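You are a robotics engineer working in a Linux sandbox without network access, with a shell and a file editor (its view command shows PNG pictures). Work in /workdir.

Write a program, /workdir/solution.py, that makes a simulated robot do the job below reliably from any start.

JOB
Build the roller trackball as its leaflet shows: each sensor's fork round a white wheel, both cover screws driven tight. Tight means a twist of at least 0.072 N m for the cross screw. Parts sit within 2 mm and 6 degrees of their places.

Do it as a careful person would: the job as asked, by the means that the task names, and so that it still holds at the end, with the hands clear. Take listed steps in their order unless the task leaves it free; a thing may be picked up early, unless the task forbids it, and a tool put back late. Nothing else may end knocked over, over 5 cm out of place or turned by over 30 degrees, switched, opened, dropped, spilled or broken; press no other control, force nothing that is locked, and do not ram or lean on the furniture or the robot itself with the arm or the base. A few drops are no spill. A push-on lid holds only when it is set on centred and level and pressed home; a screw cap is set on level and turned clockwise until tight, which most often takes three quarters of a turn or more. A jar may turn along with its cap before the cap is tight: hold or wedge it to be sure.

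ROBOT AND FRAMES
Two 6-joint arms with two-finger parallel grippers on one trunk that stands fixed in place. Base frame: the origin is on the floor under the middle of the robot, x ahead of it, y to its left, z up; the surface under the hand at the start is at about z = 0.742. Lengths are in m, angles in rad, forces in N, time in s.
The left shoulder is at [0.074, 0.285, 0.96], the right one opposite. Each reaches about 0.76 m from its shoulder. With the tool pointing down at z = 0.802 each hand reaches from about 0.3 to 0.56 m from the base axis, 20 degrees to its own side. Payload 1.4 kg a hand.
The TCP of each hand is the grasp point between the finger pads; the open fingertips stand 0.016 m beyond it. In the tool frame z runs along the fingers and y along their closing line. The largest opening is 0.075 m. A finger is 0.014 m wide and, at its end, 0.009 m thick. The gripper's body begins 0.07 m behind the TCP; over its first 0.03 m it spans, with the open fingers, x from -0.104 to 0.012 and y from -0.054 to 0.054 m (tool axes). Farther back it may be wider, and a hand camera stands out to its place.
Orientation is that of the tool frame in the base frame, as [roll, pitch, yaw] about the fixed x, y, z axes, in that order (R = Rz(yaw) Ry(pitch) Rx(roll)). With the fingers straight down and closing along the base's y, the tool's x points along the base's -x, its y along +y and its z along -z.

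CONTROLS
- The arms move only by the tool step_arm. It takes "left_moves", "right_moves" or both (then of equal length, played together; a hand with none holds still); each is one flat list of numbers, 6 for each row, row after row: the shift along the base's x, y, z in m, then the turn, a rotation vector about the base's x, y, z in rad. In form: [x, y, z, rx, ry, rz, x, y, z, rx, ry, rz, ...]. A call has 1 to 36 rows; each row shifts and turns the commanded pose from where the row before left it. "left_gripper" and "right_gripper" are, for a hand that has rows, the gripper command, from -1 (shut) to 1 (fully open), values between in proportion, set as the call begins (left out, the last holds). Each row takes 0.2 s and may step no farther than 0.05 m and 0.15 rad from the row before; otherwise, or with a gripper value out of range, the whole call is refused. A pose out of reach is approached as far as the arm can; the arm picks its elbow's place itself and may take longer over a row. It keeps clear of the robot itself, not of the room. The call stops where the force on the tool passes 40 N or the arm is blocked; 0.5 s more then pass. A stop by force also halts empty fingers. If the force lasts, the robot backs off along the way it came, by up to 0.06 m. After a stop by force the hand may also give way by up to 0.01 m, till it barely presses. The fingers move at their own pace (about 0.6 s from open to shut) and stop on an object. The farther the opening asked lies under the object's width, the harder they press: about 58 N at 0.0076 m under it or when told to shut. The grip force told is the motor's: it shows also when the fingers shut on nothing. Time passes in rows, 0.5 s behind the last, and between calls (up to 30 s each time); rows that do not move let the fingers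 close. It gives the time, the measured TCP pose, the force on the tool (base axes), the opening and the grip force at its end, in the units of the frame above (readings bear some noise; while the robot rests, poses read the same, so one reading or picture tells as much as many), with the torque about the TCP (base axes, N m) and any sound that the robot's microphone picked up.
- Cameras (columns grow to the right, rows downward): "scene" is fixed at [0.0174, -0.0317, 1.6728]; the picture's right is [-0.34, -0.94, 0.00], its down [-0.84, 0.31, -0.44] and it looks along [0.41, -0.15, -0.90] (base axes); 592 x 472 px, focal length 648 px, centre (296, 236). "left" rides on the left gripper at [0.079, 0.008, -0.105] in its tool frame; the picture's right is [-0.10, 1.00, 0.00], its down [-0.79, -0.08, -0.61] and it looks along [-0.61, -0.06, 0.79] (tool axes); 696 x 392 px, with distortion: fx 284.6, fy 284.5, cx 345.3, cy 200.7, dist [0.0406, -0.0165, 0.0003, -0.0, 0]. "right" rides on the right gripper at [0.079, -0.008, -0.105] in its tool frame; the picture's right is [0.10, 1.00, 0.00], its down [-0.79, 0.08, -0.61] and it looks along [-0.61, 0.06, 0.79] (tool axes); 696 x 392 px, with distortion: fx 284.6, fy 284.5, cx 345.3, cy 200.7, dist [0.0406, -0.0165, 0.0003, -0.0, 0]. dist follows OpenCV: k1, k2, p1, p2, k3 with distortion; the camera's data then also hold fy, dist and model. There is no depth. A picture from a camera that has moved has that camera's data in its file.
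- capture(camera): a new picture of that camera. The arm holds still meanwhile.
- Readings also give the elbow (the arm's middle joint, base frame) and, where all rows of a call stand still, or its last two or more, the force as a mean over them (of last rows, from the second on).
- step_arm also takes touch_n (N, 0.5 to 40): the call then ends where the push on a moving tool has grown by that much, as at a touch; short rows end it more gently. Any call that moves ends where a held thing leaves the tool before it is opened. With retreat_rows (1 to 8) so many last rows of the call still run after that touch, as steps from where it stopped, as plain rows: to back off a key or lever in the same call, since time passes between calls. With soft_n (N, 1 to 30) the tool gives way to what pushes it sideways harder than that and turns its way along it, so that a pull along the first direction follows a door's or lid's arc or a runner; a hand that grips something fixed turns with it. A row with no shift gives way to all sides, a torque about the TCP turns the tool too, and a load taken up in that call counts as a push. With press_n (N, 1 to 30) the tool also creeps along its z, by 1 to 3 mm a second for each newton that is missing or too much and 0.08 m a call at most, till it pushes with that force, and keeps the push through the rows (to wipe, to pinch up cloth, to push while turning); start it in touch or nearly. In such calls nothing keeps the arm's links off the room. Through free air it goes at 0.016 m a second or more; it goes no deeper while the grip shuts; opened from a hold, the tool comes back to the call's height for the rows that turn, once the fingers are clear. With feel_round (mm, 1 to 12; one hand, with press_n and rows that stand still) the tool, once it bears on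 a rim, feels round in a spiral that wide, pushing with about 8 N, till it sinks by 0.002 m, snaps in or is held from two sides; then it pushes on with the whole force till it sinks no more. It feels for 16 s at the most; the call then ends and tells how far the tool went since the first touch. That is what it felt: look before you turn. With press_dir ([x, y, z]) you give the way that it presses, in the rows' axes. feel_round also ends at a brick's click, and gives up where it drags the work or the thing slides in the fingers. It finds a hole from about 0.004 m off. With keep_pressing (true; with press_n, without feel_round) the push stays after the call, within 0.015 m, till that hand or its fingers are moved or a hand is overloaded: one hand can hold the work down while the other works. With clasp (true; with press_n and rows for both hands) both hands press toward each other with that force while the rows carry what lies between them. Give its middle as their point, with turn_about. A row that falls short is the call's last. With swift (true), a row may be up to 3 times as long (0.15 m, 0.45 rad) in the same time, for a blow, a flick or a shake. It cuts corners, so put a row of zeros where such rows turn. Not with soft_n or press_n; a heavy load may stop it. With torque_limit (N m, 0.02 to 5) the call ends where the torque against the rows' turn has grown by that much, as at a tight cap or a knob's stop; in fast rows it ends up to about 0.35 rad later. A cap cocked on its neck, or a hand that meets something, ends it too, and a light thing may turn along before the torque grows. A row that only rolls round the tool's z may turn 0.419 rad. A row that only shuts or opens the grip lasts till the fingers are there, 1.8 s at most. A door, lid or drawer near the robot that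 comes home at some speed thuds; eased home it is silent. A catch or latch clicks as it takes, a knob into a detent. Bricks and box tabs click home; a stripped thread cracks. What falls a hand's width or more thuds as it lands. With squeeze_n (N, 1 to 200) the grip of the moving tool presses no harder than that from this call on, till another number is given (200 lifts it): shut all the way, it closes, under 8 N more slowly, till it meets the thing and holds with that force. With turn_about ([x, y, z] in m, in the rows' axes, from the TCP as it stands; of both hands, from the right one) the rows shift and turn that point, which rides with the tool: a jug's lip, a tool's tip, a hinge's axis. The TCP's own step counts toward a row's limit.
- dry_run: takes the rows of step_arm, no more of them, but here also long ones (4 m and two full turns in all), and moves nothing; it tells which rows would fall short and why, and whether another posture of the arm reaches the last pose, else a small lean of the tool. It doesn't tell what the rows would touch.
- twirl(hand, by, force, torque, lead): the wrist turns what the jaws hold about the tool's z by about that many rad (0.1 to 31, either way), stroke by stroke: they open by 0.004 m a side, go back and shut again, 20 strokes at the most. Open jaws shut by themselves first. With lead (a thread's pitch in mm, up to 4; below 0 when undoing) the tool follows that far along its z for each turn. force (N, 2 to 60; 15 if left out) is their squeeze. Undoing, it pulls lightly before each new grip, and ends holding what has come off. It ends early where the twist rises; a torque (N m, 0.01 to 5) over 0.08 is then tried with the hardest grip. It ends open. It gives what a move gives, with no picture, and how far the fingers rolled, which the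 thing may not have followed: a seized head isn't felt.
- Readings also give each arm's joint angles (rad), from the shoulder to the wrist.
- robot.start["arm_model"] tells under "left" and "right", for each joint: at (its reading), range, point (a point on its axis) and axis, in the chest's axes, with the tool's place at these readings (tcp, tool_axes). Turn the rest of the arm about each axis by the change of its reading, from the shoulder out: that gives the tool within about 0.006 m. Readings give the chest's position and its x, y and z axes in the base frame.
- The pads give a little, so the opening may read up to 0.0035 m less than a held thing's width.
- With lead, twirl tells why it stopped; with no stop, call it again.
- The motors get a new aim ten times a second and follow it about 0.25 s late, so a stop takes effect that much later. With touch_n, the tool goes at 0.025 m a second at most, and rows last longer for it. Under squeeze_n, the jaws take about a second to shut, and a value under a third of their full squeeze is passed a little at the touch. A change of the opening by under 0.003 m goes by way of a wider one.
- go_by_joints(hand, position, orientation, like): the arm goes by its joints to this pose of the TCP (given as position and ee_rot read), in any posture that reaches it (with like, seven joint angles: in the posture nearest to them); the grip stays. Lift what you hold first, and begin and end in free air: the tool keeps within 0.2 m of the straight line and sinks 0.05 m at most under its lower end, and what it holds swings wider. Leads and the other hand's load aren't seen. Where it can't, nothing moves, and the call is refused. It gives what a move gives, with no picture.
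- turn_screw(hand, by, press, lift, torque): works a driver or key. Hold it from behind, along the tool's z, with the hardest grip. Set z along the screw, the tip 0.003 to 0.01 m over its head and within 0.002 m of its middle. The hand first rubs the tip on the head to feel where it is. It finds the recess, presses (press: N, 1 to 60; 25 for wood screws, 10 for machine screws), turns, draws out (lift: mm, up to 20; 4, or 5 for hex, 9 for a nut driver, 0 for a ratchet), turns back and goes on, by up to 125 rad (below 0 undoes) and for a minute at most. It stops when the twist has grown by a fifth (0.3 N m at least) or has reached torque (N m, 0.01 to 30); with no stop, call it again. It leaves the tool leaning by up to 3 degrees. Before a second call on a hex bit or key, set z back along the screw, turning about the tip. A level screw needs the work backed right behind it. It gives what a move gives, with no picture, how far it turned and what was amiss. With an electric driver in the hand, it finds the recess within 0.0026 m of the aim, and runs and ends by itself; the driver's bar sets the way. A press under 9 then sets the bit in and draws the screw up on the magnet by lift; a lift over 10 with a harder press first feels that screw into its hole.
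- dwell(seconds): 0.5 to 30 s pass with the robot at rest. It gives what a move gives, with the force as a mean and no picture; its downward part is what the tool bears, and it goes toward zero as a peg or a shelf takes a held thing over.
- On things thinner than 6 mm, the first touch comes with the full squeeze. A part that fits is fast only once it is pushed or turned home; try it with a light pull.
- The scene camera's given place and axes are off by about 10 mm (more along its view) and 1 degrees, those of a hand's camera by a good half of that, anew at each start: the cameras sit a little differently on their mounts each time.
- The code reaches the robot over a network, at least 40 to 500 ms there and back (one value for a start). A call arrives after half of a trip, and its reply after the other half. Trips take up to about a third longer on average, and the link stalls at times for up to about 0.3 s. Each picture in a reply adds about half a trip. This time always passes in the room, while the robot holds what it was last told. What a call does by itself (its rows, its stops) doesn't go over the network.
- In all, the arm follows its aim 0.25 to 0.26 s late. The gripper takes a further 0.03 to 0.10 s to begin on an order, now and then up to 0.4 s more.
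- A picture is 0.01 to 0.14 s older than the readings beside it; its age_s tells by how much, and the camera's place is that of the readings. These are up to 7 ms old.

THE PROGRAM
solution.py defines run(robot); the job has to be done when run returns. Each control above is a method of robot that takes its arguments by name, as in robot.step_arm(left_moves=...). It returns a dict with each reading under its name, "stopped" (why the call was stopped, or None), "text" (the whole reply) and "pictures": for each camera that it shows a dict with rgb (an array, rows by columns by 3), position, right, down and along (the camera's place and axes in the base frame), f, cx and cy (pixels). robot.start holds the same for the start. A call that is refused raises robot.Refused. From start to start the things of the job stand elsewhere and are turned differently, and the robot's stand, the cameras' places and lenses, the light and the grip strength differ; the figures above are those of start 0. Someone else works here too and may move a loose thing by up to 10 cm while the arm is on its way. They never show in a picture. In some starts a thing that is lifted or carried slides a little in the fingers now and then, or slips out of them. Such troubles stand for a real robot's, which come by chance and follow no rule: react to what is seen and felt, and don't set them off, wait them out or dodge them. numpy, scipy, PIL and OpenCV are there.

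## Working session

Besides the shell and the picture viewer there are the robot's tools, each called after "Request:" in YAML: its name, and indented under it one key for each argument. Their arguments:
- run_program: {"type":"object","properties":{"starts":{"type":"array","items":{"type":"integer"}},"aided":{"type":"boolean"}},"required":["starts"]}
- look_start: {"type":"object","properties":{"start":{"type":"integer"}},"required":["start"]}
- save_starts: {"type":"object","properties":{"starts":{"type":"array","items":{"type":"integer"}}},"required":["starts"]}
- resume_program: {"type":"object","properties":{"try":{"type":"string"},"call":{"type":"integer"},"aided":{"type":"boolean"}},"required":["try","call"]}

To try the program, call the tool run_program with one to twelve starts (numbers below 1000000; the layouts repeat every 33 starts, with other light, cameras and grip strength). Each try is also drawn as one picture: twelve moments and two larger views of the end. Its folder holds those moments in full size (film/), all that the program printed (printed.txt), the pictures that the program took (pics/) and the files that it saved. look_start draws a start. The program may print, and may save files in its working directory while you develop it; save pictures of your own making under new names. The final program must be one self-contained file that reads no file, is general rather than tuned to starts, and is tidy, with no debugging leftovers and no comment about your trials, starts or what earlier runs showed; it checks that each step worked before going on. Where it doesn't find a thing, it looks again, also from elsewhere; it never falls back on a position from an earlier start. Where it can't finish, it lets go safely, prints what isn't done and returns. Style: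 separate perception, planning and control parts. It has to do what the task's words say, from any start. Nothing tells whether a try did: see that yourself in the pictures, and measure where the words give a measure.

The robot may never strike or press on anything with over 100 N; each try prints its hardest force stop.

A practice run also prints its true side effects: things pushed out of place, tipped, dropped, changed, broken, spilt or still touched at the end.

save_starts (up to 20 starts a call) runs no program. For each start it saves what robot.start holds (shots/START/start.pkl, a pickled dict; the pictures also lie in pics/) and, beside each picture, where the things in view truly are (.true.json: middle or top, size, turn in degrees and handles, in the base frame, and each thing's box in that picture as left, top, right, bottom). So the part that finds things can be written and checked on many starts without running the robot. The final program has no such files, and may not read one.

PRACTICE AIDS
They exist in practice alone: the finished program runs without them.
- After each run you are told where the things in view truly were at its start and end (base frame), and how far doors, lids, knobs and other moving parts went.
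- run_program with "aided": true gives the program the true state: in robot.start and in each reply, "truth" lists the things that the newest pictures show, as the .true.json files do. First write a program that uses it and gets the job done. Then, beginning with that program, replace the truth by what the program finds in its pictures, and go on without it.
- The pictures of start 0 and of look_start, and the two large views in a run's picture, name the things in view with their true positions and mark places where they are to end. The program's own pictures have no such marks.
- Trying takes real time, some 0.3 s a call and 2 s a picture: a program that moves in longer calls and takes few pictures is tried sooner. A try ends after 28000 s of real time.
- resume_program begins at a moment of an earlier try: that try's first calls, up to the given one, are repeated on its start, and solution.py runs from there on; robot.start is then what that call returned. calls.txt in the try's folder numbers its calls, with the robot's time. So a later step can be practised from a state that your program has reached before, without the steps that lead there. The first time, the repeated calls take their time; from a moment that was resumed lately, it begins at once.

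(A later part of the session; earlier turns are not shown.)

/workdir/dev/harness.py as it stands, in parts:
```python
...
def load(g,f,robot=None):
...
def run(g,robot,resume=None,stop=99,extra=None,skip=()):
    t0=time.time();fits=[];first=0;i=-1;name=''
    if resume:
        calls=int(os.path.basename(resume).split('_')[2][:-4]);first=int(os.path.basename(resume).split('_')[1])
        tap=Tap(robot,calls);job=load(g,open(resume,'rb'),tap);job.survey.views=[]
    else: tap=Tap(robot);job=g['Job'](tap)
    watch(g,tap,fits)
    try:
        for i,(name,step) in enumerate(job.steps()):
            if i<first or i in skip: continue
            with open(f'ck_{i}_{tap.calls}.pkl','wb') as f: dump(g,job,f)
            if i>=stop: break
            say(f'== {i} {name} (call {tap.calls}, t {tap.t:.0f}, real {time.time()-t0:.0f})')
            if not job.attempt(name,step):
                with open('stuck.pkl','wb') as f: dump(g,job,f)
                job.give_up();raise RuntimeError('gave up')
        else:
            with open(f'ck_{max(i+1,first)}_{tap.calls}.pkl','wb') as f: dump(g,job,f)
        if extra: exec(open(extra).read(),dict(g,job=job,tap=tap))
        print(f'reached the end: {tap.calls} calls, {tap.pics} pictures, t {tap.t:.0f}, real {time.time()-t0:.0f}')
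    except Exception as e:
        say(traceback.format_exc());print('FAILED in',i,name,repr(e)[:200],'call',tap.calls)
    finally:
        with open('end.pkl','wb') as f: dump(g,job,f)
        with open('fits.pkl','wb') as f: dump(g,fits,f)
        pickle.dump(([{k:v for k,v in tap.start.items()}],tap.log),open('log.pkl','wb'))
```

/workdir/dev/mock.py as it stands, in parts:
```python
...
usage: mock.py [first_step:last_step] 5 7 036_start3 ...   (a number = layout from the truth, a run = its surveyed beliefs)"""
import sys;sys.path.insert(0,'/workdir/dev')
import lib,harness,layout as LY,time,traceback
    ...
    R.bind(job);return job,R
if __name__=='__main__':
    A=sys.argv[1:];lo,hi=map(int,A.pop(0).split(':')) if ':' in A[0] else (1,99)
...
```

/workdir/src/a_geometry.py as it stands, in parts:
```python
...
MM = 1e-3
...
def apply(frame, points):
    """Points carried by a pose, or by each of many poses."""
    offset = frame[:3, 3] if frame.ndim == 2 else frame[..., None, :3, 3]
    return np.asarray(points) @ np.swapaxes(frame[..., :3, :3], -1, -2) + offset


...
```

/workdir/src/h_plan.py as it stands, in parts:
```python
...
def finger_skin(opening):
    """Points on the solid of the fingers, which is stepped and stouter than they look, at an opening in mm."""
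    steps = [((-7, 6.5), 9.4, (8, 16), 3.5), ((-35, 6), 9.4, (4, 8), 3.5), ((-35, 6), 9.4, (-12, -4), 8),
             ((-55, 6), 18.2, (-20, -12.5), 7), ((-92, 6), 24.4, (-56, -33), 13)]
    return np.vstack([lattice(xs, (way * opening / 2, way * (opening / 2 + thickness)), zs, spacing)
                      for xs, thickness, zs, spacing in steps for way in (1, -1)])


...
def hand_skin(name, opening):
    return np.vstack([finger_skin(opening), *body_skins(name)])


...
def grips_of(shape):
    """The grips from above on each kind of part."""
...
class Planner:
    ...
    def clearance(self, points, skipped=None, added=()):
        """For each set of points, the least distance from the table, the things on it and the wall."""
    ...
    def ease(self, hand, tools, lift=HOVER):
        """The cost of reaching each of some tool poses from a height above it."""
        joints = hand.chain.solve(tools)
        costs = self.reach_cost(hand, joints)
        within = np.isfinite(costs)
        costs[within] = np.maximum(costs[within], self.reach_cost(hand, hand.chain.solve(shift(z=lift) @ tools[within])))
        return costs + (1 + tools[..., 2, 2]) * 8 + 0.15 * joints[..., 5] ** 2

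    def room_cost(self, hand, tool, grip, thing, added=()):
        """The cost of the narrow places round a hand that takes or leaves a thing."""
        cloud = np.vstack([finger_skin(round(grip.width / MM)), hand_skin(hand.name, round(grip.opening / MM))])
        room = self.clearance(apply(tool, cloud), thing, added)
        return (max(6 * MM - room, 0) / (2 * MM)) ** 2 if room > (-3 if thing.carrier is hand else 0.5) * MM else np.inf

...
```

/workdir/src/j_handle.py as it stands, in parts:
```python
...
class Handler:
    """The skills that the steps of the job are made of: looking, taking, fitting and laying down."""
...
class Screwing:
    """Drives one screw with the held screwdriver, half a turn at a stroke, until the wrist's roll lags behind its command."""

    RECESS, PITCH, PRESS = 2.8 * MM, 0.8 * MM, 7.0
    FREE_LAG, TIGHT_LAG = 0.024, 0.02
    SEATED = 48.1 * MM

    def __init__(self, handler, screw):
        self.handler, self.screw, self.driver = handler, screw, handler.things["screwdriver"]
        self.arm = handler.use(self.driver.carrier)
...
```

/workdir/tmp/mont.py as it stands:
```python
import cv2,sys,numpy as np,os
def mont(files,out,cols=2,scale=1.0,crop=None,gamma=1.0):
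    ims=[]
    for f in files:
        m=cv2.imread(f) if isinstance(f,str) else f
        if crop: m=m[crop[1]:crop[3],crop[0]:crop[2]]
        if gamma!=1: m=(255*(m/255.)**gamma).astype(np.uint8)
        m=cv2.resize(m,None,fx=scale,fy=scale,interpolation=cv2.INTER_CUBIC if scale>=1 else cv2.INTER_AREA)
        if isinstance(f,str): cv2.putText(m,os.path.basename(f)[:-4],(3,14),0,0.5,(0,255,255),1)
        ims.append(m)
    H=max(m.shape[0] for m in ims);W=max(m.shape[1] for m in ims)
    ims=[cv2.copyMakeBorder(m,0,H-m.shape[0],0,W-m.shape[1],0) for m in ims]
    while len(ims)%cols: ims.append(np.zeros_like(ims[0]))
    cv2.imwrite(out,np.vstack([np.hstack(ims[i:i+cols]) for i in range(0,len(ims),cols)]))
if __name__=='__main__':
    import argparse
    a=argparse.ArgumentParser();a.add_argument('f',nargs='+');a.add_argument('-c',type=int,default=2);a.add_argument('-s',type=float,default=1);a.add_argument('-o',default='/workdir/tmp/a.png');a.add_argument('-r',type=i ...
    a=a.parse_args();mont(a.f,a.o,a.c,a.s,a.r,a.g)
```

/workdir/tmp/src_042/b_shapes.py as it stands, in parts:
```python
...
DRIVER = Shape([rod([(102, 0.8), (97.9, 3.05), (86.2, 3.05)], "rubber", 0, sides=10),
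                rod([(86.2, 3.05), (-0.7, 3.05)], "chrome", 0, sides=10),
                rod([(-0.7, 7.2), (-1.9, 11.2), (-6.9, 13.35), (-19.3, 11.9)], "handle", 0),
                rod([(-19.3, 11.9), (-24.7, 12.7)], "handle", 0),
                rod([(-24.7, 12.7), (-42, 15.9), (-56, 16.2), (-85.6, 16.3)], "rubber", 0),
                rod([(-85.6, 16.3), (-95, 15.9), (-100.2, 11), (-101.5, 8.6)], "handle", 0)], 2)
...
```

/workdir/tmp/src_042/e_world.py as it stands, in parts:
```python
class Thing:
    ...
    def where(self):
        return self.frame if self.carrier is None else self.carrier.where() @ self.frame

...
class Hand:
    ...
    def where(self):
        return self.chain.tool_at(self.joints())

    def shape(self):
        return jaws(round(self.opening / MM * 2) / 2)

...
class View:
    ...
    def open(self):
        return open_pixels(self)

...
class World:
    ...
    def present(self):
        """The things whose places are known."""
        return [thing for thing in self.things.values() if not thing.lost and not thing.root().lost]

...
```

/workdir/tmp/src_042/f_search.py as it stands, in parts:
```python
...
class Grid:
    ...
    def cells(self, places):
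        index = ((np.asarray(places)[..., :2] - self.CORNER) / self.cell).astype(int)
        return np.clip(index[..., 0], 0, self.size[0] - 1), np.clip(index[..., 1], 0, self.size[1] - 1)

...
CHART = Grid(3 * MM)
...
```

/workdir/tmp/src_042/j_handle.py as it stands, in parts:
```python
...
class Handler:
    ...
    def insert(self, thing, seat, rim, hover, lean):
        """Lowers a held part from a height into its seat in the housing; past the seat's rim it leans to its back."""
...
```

View /workdir/tmp/v.png

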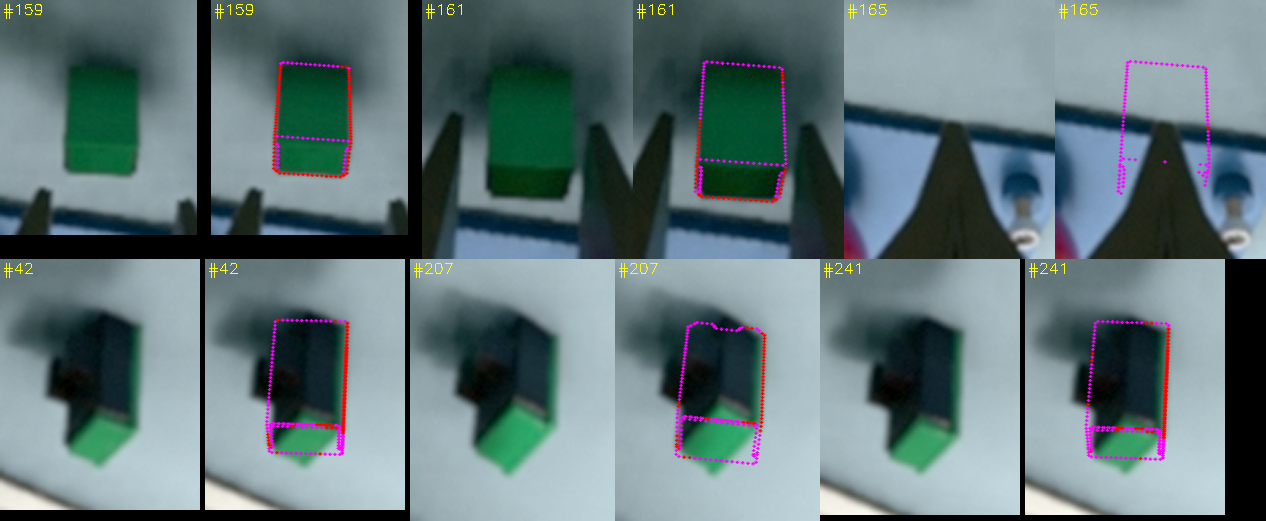

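```bash
cd /workdir; cat > tmp/t64.py <<'E'
import sys;sys.path.insert(0,'/workdir/dev')
import lib,harness
from lib import *
def loadjob(run,f='stuck.pkl'):
    return harness.load(vars(lib),open(glob.glob(f'/workdir/runs/{run}/{f}')[0],'rb'))
def chartim(job,label=''):
    S,W=job.survey,job.world
    im=np.where(S.bare[...,None],210,110)*np.ones(3);im[S.heights>0]=np.c_[60+0*S.heights[S.heights>0],200-np.clip(S.heights[S.heights>0]*2500,0,200),230+0*S.heights[S.heights>0]];im=cv2.resize(im.astype(np.uint8),None,fx=2,fy=2,interpolation=0)
    for t in W.present():
        if t.carrier is None:
            o=np.int32(CHART.cells(apply(t.where(),t.shape.corners)))[::-1].T.copy()*2
            cv2.polylines(im,[cv2.convexHull(o)],True,(0,120,0) if t.name!='housing' else (255,0,0),1)
    b=CHART.cells((0.06,-0.3));cv2.circle(im,(int(b[1])*2,int(b[0])*2),int(0.385/0.0015),(0,0,255),1)
    im=im[::-1,::-1][70:,240:-40].copy();cv2.putText(im,label,(5,20),0,0.7,(0,0,0),2);return im
if __name__=='__main__':
    ims=[chartim(loadjob(f'043_start{s}'),str(s)) for s in (108,110,115)];cv2.imwrite('tmp/v.png',np.hstack(ims))
    job=loadjob('043_start108');P=job.planner;d=job.things['screwdriver'];h=job.world.hands['left'];G=grips_of(DRIVER);T=d.where()@np.array([g.frame for g in G])
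    print(d.where()[:3,3],d.where()[:3,0],'ease',P.ease(h,T).round(1),'room',np.round([P.room_cost(h,t,g,d) for t,g in zip(T,G)],1),'meet',P.ease(h,Handler.MEETING@np.array([g.frame for g in G]),0).round(1))
    for t,g in zip(T,G):
        c=apply(t,np.vstack([finger_skin(round(g.width/MM)),hand_skin('left',round(g.opening/MM))]));r=P.clearance(c[:,None],d);print(r.min()*1e3,c[r.argmin()]*1e3,job.survey.heights[CHART.cells(c[r.argmin()])])
E
python tmp/t64.py;  F='obs rest\|obs cover\|obs screwd\|obs housing'; grep -v "$F" runs/043_start105/trace.txt | grep -B14 -A18 "^!! #296" | cut -c1-130 | grep -v "r move1 "; grep -B8 "^!! #453" runs/043_start128/trace.txt | cut -c1-130
```

```text
[0.34 0.01 0.75] [ 0.95  0.3  -0.06] ease [0.9 0.5 0.3 0.2] room [inf inf inf inf] meet [3.2 2.6 2.1 1.5]
-4.564972225161119 [341.65 -27.42 781.17] 0.0
-5.528416303539181 [343.42 -26.85 775.49] 0.0
-4.55621341257418 [341.63 -27.42 779.37] 0.0
-4.846354718174635 [344.52 -26.5  775.  ] 0.0
  #285 obs sensor 1 FAIL 0.18 n23 [0.0 1.2 -0.4 1.6 0.0 0.1]
  #285 SIDE sensor 1 FAIL in tool [0.0 -0.0 -0.0 0.0 0.0 0.0] vs housing [-0.0 -0.0 0.0 0.0 -0.0 0.0]
  #286 r move6 err [0.9 -1.5 0.8 -0.3 -0.4 -0.5] at [366.9  -8.5 791.1]
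  #287 held sensor 1 0.47 n43 | 0.50 n46
  #288 obs sensor 1 FAIL 0.12 n13 [-0.2 -2.5 1.2 -2.9 0.4 0.1]
  #288 SIDE sensor 1 FAIL in tool [0.0 -0.0 -0.0 0.0 0.0 0.0] vs housing [0.0 -0.0 0.0 -0.0 -0.0 0.0]
  #295 r move10 err [0.8 0.9 3.0 0.2 -0.2 -0.1] at [365.8  -7.3 785.3]
  #296 r move6 err [-0.7 -0.7 0.0 -0.3 0.2 -0.0] at [365.1  -8.  811.4]
!! #296 fit the sensors: the sensor 1 does not go into its seat
   in fit_sensors > fit_all > fit_one_of > run
  #297 l move5 err [0.5 0.0 -0.7 -0.0 -0.0 -0.0] at [372.6 182.4 848.4]
  #298 r move5 err [-0.7 -1.5 1.1 -0.2 0.3 0.1] at [364.4  -9.6 862.4]
  take sensor 1 right tool z [-0.01, 0.06, -1.0] x [-0.12, -0.99, -0.06]
  #300 l move14 err [1.4 0.1 -0.5 -0.3 0.2 0.2] at [251.4 420.1 979.5]
  #302 r move9 err [0.2 -0.6 -4.5 0.0 -0.1 0.0] at [331.5  58.3 800.7]
  #303 held sensor 1 0.55 n50 | 0.56 n52
  #304 r move6 err [-1.8 -3.4 -0.1 -0.7 0.5 -0.1] at [329.5  55.5 774.1]
  #305 r move6 push err [-1.6 -3.5 4.5 -0.7 0.5 -0.1] at [329.7  55.4 773.7]
  #306 jaws 0.023 -> 22.9 0.1N
  #307 r move9 err [0.4 -0.6 0.4 -0.1 0.0 0.0] at [333.7  58.7 808.5]
  #308 obs sensor 1 ok 0.40 n59 [-0.3 -0.8 -0.0 -0.0 -0.0 -0.1]
  take sensor 1 right tool z [0.0, -0.0, -1.0] x [-0.5, -0.86, -0.0]
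  #310 r move5 err [1.0 -0.7 -2.2 -0.2 0.3 -0.3] at [336.9  63.5 806.7]
  #311 obs sensor 1 FAIL 0.28 n43 [1.0 1.0 -0.0 0.0 0.0 -0.0]
!! #311 fit the sensors: the sensor 1 is not where it was expected
   in fit_sensors > fit_all > fit_one_of > take > locate
  #312 r move5 err [1.9 1.5 4.6 0.6 -0.5 -0.0] at [338.8  65.  861.6]
  #445 held screwdriver 0.61 n156 | 0.64 n153
  #447 r move26 err [-2.6 -1.6 -0.6 -0.1 0.3 0.4] at [308.5 -38.4 952.2]
  #448 obs screwdriver ok 0.42 n144 [-1.8 -8.6 6.0 -0.4 -2.0 -0.6]
  #449 r move13 err [-2.4 -0.5 0.0 -0.0 0.3 0.3] at [347.9  -3.5 934.2]
  #450 obs screwdriver ok 0.43 n159 [0.8 0.1 1.8 -0.1 -0.3 0.1]
  #451 r move11 err [-1.5 0.0 -0.4 0.0 0.0 0.1] at [378.2  28.2 919.3]
  #452 obs screwdriver FAIL 0.31 n106 [0.0 0.2 3.1 -0.2 -0.4 0.1]
  #453 r move18 err [0.1 0.2 0.7 0.4 -0.4 -0.0] at [314.3 -40.5 951.6]
!! #453 drive the screws tight: the right hand does not see the screwdriver where it is offered
```

View /workdir/tmp/v.png

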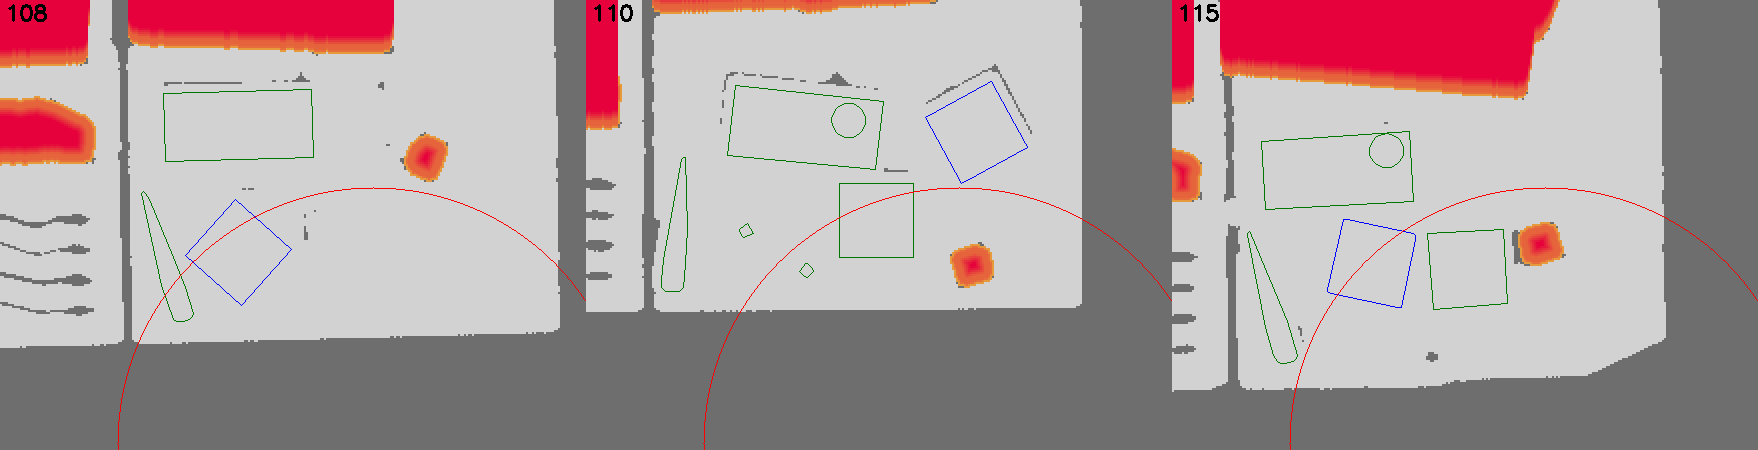

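```bash
cd /workdir && wc -l src/*.py
```

```text
   210 src/a_geometry.py
   125 src/b_shapes.py
    86 src/c_chain.py
   181 src/d_match.py
   247 src/e_world.py
   160 src/f_search.py
   136 src/g_survey.py
   331 src/h_plan.py
   217 src/i_arm.py
   409 src/j_handle.py
   219 src/k_job.py
  2321 total
```

```bash
cd /workdir && cat src/a_*.py src/b_*.py
```

```text
"""Builds the roller trackball.

The file has four parts: geometry (frames and the shapes of the things), perception
(fitting those shapes to the hand cameras' pictures), planning (grasps, reach, clearance)
and control (moving the soft arms, and the steps of the job).
Poses are 4 x 4 matrices in metres; shapes are written down in millimetres.
"""
import contextlib
import functools
import itertools

import cv2
import numpy as np
from scipy.optimize import least_squares
from scipy.spatial import ConvexHull, cKDTree
from scipy.spatial.transform import Rotation

MM = 1e-3
DEG = np.pi / 180
TABLE = 0.742
HANDS = ("left", "right")
UP = np.array([0.0, 0.0, 1.0])


# ======================================================================================
# Geometry
# ======================================================================================

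def skew(v):
    return np.array([[0, -v[2], v[1]], [v[2], 0, -v[0]], [-v[1], v[0], 0]])


def rotation(vector):
    angle = np.linalg.norm(vector)
    if angle < 1e-12:
        return np.eye(3)
    k = skew(np.asarray(vector) / angle)
    return np.eye(3) + np.sin(angle) * k + (1 - np.cos(angle)) * k @ k


def turn_of(matrix):
    """The rotation vector of a rotation matrix (or of a pose)."""
    sines = np.array([matrix[2, 1] - matrix[1, 2], matrix[0, 2] - matrix[2, 0], matrix[1, 0] - matrix[0, 1]]) / 2
    angle = np.arctan2(np.linalg.norm(sines), (np.trace(matrix[:3, :3]) - 1) / 2)
    return sines / np.sinc(angle / np.pi) if angle < 3 else Rotation.from_matrix(matrix[:3, :3]).as_rotvec()


def pose(position=(0, 0, 0), matrix=np.eye(3)):
    result = np.eye(4)
    result[:3, :3] = matrix
    result[:3, 3] = position
    return result


def shift(x=0.0, y=0.0, z=0.0):
    return pose((x, y, z))


def turn(x=0.0, y=0.0, z=0.0):
    return pose(matrix=rotation((x, y, z)))


def flat(x, y, yaw, z=TABLE):
    return pose((x, y, z), rotation((0, 0, yaw)))


def inverse(frame):
    return pose(-frame[:3, :3].T @ frame[:3, 3], frame[:3, :3].T)


def apply(frame, points):
    """Points carried by a pose, or by each of many poses."""
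    offset = frame[:3, 3] if frame.ndim == 2 else frame[..., None, :3, 3]
    return np.asarray(points) @ np.swapaxes(frame[..., :3, :3], -1, -2) + offset


def nudge(step):
    """The pose of a six-vector: shift, then rotation vector."""
    return pose(step[:3], rotation(step[3:6]))


def step_of(frame):
    return np.r_[frame[:3, 3], turn_of(frame)]


def gap_between(start, end):
    """Shift and turn, in the base's axes, that take one pose to another."""
    return np.r_[end[:3, 3] - start[:3, 3], turn_of(end[:3, :3] @ start[:3, :3].T)]


def moved_by(frame, step):
    return pose(frame[:3, 3] + step[:3], rotation(step[3:6]) @ frame[:3, :3])


def blend(start, end, share):
    return moved_by(start, gap_between(start, end) * share)


def adjoint(frame):
    """The matrix that carries a small step from a frame's own axes into its parent's."""
    matrix = frame[:3, :3]
    return np.block([[matrix, skew(frame[:3, 3]) @ matrix], [np.zeros((3, 3)), matrix]])


def yaw_of(frame):
    return np.arctan2(frame[1, 0], frame[0, 0])


def wrap(angle, period=2 * np.pi):
    return (angle + period / 2) % period - period / 2


def unit(vector):
    return vector / np.linalg.norm(vector, axis=-1, keepdims=True)


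class Shape:
    """A union of convex pieces, each (corner points in mm, material); clarity is how well its edges tend to show."""

    def __init__(self, pieces, spacing=1.5, clarity=1.0):
        self.pieces, self.materials, self.clarity = pieces, [material for _, material in pieces], clarity
        self.corners = np.vstack([points for points, _ in pieces]) * MM
        self.planes, self.middles, self.radii = [], [], []
        ends, shares, faces = [], [], []
        first = 0
        for points, _ in pieces:
            points = np.asarray(points, float) * MM
            hull = ConvexHull(points)
            self.planes.append(np.unique(hull.equations.round(7), axis=0))
            self.middles.append((points.min(0) + points.max(0)) / 2)
            self.radii.append(np.linalg.norm(points - self.middles[-1], axis=1).max())
            for face, neighbours in enumerate(hull.neighbors):
                for corner, other in enumerate(neighbours):
                    normals = hull.equations[[face, other], :3]
                    if other < face or normals[0] @ normals[1] > 0.99999:
                        continue
                    a, b = np.delete(hull.simplices[face], corner)
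                    count = max(1, int(np.linalg.norm(points[a] - points[b]) / MM / spacing + 0.37))
                    ends += [(first + a, first + b)] * count
                    shares += list((np.arange(count) + 0.5) / count)
                    faces += [normals] * count
            first += len(points)
        self.middles, self.radii = np.array(self.middles), np.array(self.radii)
        self.ends, self.shares, self.faces = np.array(ends), np.array(shares)[:, None], np.array(faces)
        a, b = self.corners[self.ends[:, 0]], self.corners[self.ends[:, 1]]
        self.points, self.tangents = a + (b - a) * self.shares, unit(b - a)
        self.sharp = (self.faces[:, 0] * self.faces[:, 1]).sum(1) < 0.85

    def outline(self, eye):
        """Indices of the edge points that face the eye: creases and silhouettes."""
        facing = np.einsum("nkj,nj->nk", self.faces, eye - self.points) > 0
        return np.flatnonzero((facing[:, 0] != facing[:, 1]) | (facing[:, 0] & self.sharp))

    def cast(self, eye, rays):
        """For unit rays from the eye: distance, piece and normal of the first hit."""
        depth = np.full(len(rays), np.inf)
        piece = np.full(len(rays), -1)
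        normal = np.zeros((len(rays), 3))
        offsets = self.middles - eye
        near = (offsets ** 2).sum(1)[:, None] - (offsets @ rays.T) ** 2 < self.radii[:, None] ** 2
        for index in np.flatnonzero(near.any(1)):
            chosen, planes = np.flatnonzero(near[index]), self.planes[index]
            slope = rays[chosen] @ planes[:, :3].T + 1e-12
            reach = -(planes[:, :3] @ eye + planes[:, 3]) / slope
            entries = np.where(slope < 0, reach, -np.inf)
            face = entries.argmax(1)
            entry = entries[np.arange(len(chosen)), face]
            hit = (entry < np.where(slope > 0, reach, np.inf).min(1)) & (entry > 0) & (entry < depth[chosen])
            chosen = chosen[hit]
            depth[chosen], piece[chosen], normal[chosen] = entry[hit], index, planes[face[hit], :3]
        return depth, piece, normal

    def gap(self, points, cap):
        """About how far points are from the shape, up to a cap; negative inside it."""
        gaps = np.full(len(points), cap)
        near = np.flatnonzero(((points > self.corners.min(0) - cap) & (points < self.corners.max(0) + cap)).all(1))
        for planes, middle, radius in zip(self.planes, self.middles, self.radii) if len(near) else ():
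            chosen = near[((points[near] - middle) ** 2).sum(1) < (radius + cap) ** 2]
            gaps[chosen] = np.minimum(gaps[chosen], (points[chosen] @ planes[:, :3].T + planes[:, 3]).max(1))
        return gaps


def box(xs, ys, zs, material):
    return np.array(list(itertools.product(xs, ys, zs)), float), material


def rod(stations, material, axis=2, at=(0, 0), sides=20):
    """A turned piece along one axis, from (place on the axis, radius) stations."""
    angles = np.arange(sides) * 2 * np.pi / sides
    grow = 2 / (1 + np.cos(np.pi / sides))
    points = np.array([(at[0] + grow * radius * np.cos(a), at[1] + grow * radius * np.sin(a), place)
                       for place, radius in stations for a in angles])
    return np.roll(points, (axis + 1) % 3, axis=1), material


def wall(inner, outer, span, foot, top, bevel, material):
    """A wall across x whose top is bevelled (by width and depth) toward its inner face."""
    way = np.sign(outer - inner)
    profile = [(inner, foot), (outer, foot), (outer, top), (inner + way * bevel[0], top), (inner, top - bevel[1])]
    return np.array([(x, y, z) for x, z in profile for y in span], float), material


def placed(pieces, x=0.0, y=0.0, z=0.0, yaw=0.0):
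    frame = flat(x, y, yaw * DEG, z)
    return [(apply(frame, points), material) for points, material in pieces]


def mirrored(pieces):
    """The pieces reflected in the housing's diagonal."""
    return [(points[:, [1, 0, 2]] * [-1, -1, 1], material) for points, material in pieces]
COLOURS = {name: np.array(rgb, float) for name, rgb in dict(
    table=(.55, .65, .68), grey=(.33, .33, .35), white=(.85, .85, .82), green=(.1, .55, .22),
    black=(.06, .06, .06), finger=(.13, .13, .13), steel=(.62, .6, .56), seal=(.5, .08, .1),
    brass=(.8, .6, .15), blue=(.2, .4, .68), red=(.8, .08, .1), cream=(.92, .88, .78),
    ring=(.18, .18, .18), hollow=(.3, .36, .38), rubber=(.16, .14, .12), handle=(.15, .28, .62),
    zinc=(.3, .28, .26), chrome=(np.nan, np.nan, np.nan)).items()}


def cradle(floor, drop, material):
    """The pair of bearing seats that carries a roller along x."""
    side = [wall(7.95, 10.48, (-16.4, -12.0), floor, 18.95 - drop, (1.05, 1.3), material)]
    seat = [box((12.0, 16.4), (-7.95, 7.95), (floor, 10.3 - drop), material),
            wall(16.57, 18.9, (-7.04, 7.04), floor, 14.6 - drop, (0.8, 1.2), material)]
    seat += placed(side, yaw=90) + [(points * [1, -1, 1], material) for points, _ in placed(side, yaw=90)]
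    return seat + placed(seat, yaw=180)


def housing_pieces():
    pieces = [box((-55, 55), (-55, 55), (0, 6.1), "grey")]
    socket = []
    for yaw, inner, half in ((0, 8.42, 7.9), (90, 5.38, 10.94), (180, 8.42, 7.9), (270, 5.38, 10.94)):
        pieces += placed([box((50.3, 56), (-56, 56), (0, 21.7), "grey"),
                          box((50.3, 53), (-53, 53), (21.7, 25.4), "grey")], yaw=yaw)
        top = 11.06 if yaw == 270 else 17.0
        socket += placed([wall(inner, inner + 2.52, (-half, half), 6.1, top, (0.9, 0.9), "green")], yaw=yaw)
    for at in SCREW_HOLES:
        pieces += [rod([(6.1, 7), (41, 7)], "grey", at=at), rod([(40, 3.1), (41.02, 3.1)], "black", at=at, sides=12)]
    half = placed(cradle(6.1, 0, "white"), 0, 24) + placed(socket, 27, 41)
    return pieces + half + mirrored(half) + placed(cradle(6.1, 0, "white"), 16.97, -16.97, yaw=45)


def rest_pieces():
    pieces = [box((-112, 112), (-52, 52), (0, 5), "blue")]
    for x in REST_CRADLES:
        pieces += placed(cradle(5, 1.05, "blue"), x, -11.75, yaw=90)
    return pieces + [rod([(5, 6), (12, 6)], "blue", at=at) for at in REST_POSTS]


def roller_pieces(drum):
    pieces = [rod([(-12.15, 5.8), (12.15, 5.8)], drum, 0)]
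    for way in (1, -1):
        pieces += [rod([(way * 12.15, 7.1), (way * 16.1, 7.1)], "steel", 0),
                   rod([(way * 12.12, 6.6), (way * 16.13, 6.6)], "seal", 0),
                   rod([(way * 14.0, 3.5), (way * 16.16, 3.5)], "steel", 0, sides=12)]
    return pieces


def cover_pieces():
    holes = [rod([(22, 2.9), (23.12, 2.9)], "black", at=at, sides=12) for at in SCREW_HOLES]
    return holes + [box((-56, 56), (-56, 56), (0, 23.1), "cream"), rod([(23.1, 28.9), (31.2, 28.9)], "ring", sides=32),
                    rod([(23.1, 22.5), (31.22, 22.5)], "hollow", sides=32)]


def ball_pieces():
    return [rod([(25.2 * np.sin(a), 25.2 * np.cos(a)) for a in np.linspace(-1.45, 1.45, 15)], "red", sides=28)]


def finger_pieces(opening):
    """Both fingers in the tool's frame, at an opening in mm."""
    tip = [(3.44, 0.05, 15.05), (-6.09, 0.05, 14.87), (5.38, 2.35, 16.05), (-6.09, 2.35, 13.87),
           (-18.61, -0.05, -0.12), (-16.61, 3.35, -0.12)]
    knee = [(4.54, 2, -9.39), (4.24, 7.5, -9.39), (-27.1, 0.56, -9.39), (-19.1, 7.5, -9.39)]
    root = [(5, 3, -50), (-64.28, 3.23, -50), (5.7, 23.2, -50.3), (-52.3, 20, -50.3), (4, 26, -60),
            (-52.3, 23, -60), (4, 6, -58), (-64.28, 6, -58)]
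    return [((np.array(points) + [0, opening / 2, 0]) * [1, way, 1], "finger")
            for way in (1, -1) for points in (tip + knee, knee + root)]


@functools.lru_cache(maxsize=None)
def jaws(opening):
    """The fingers and the palm, at an opening in mm."""
    return Shape(finger_pieces(opening) + [box((-104, 12), (-54, 54), (-100, -60), "finger")], 2)


SCREW_HOLES = ((41.05, -41.05), (-41.05, 41.05))
REST_CRADLES = (-92.55, -41.24, 9.88)
REST_POSTS = ((56.3, -39.85), (98.3, -39.85))
COVER_FOOT = 21.7
BALL_HEIGHT = 37.7

HOUSING = Shape(housing_pieces())
REST = Shape(rest_pieces())
COVER = Shape(cover_pieces())
BALL = Shape(ball_pieces(), 3, 0.5)
CLOSED = Shape([box((-56, 56), (-56, 56), (0, COVER_FOOT), "grey")] + placed(cover_pieces(), z=COVER_FOOT)
               + placed(ball_pieces(), z=BALL_HEIGHT))
IDLER = Shape(roller_pieces("brass"), 1)
ENCODER = Shape(roller_pieces("steel") + [rod([(16.1, 2.2), (26, 2.2)], "steel", 0, sides=12),
                                          rod([(26, 10.15), (28, 10.15)], "white", 0, sides=24)], 1)
SENSOR = Shape([box((-7.8, 7.8), (-4.7, 2.75), (0, 27.1), "black"), box((-7.8, 7.8), (2.75, 4.7), (0, 27.6), "green"),
                box((-7, 7), (-4.7, 2.75), (27.1, 27.8), "green"), box((2.4, 6.2), (-11, -4.7), (8, 16.5), "black"),
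                box((-6.2, -2.4), (-11, -4.7), (8, 16.5), "black")], 1, 0.8)
SCREW = Shape([rod([(-4, 4.4), (-0.8, 4.4), (0, 3.9)], "zinc"), rod([(-20, 2.5), (-4, 2.5)], "zinc")], 0.8, 0.7)
DRIVER = Shape([rod([(102, 0.8), (97.9, 3.05), (86.2, 3.05)], "rubber", 0, sides=10),
                rod([(86.2, 3.05), (-0.7, 3.05)], "chrome", 0, sides=10),
                rod([(-0.7, 7.2), (-1.9, 11.2), (-6.9, 13.35), (-19.3, 11.9)], "handle", 0),
                rod([(-19.3, 11.9), (-24.7, 12.7)], "handle", 0),
                rod([(-24.7, 12.7), (-42, 15.9), (-56, 16.2), (-85.6, 16.3)], "rubber", 0),
                rod([(-85.6, 16.3), (-95, 15.9), (-100.2, 11), (-101.5, 8.6)], "handle", 0)], 2)


def spot(x, y, z, yaw=0.0):
    """A level pose from millimetres and degrees."""
    return flat(x * MM, y * MM, yaw * DEG, z * MM)


# Where the parts wait on the blue rest, and where they belong in the housing.
ROLLER_RESTS = [spot(x, -11.75, 17.2, 90) for x in REST_CRADLES]
SCREW_RESTS = [spot(x, y, 25.5) for x, y in REST_POSTS]
BALL_REST = spot(78.3, 24.2, 32.6)
ENCODER_SEATS = [spot(0, 24, 17.8), spot(-24, 0, 17.8, -90)]
IDLER_SEAT = spot(16.97, -16.97, 17.8, 45)
SENSOR_SEATS = [spot(27, 41, 6.1), spot(-41, -27, 6.1, 90)]
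BALL_SEAT = spot(0, 0, BALL_HEIGHT)
COVER_SEAT = spot(0, 0, COVER_FOOT)
SCREW_SEATS = [spot(*hole, 53) for hole in SCREW_HOLES]
DRIVER_TIP = np.array([102 * MM, 0, 0])


LYING_DRIVER = spot(0, 0, 14) @ turn(y=4 * DEG)

LOADED_REST = Shape(rest_pieces() + [(apply(frame, points * MM) / MM, material) for shape, frame in zip(
    (ENCODER, ENCODER, IDLER), ROLLER_RESTS) for points, material in shape.pieces])
```

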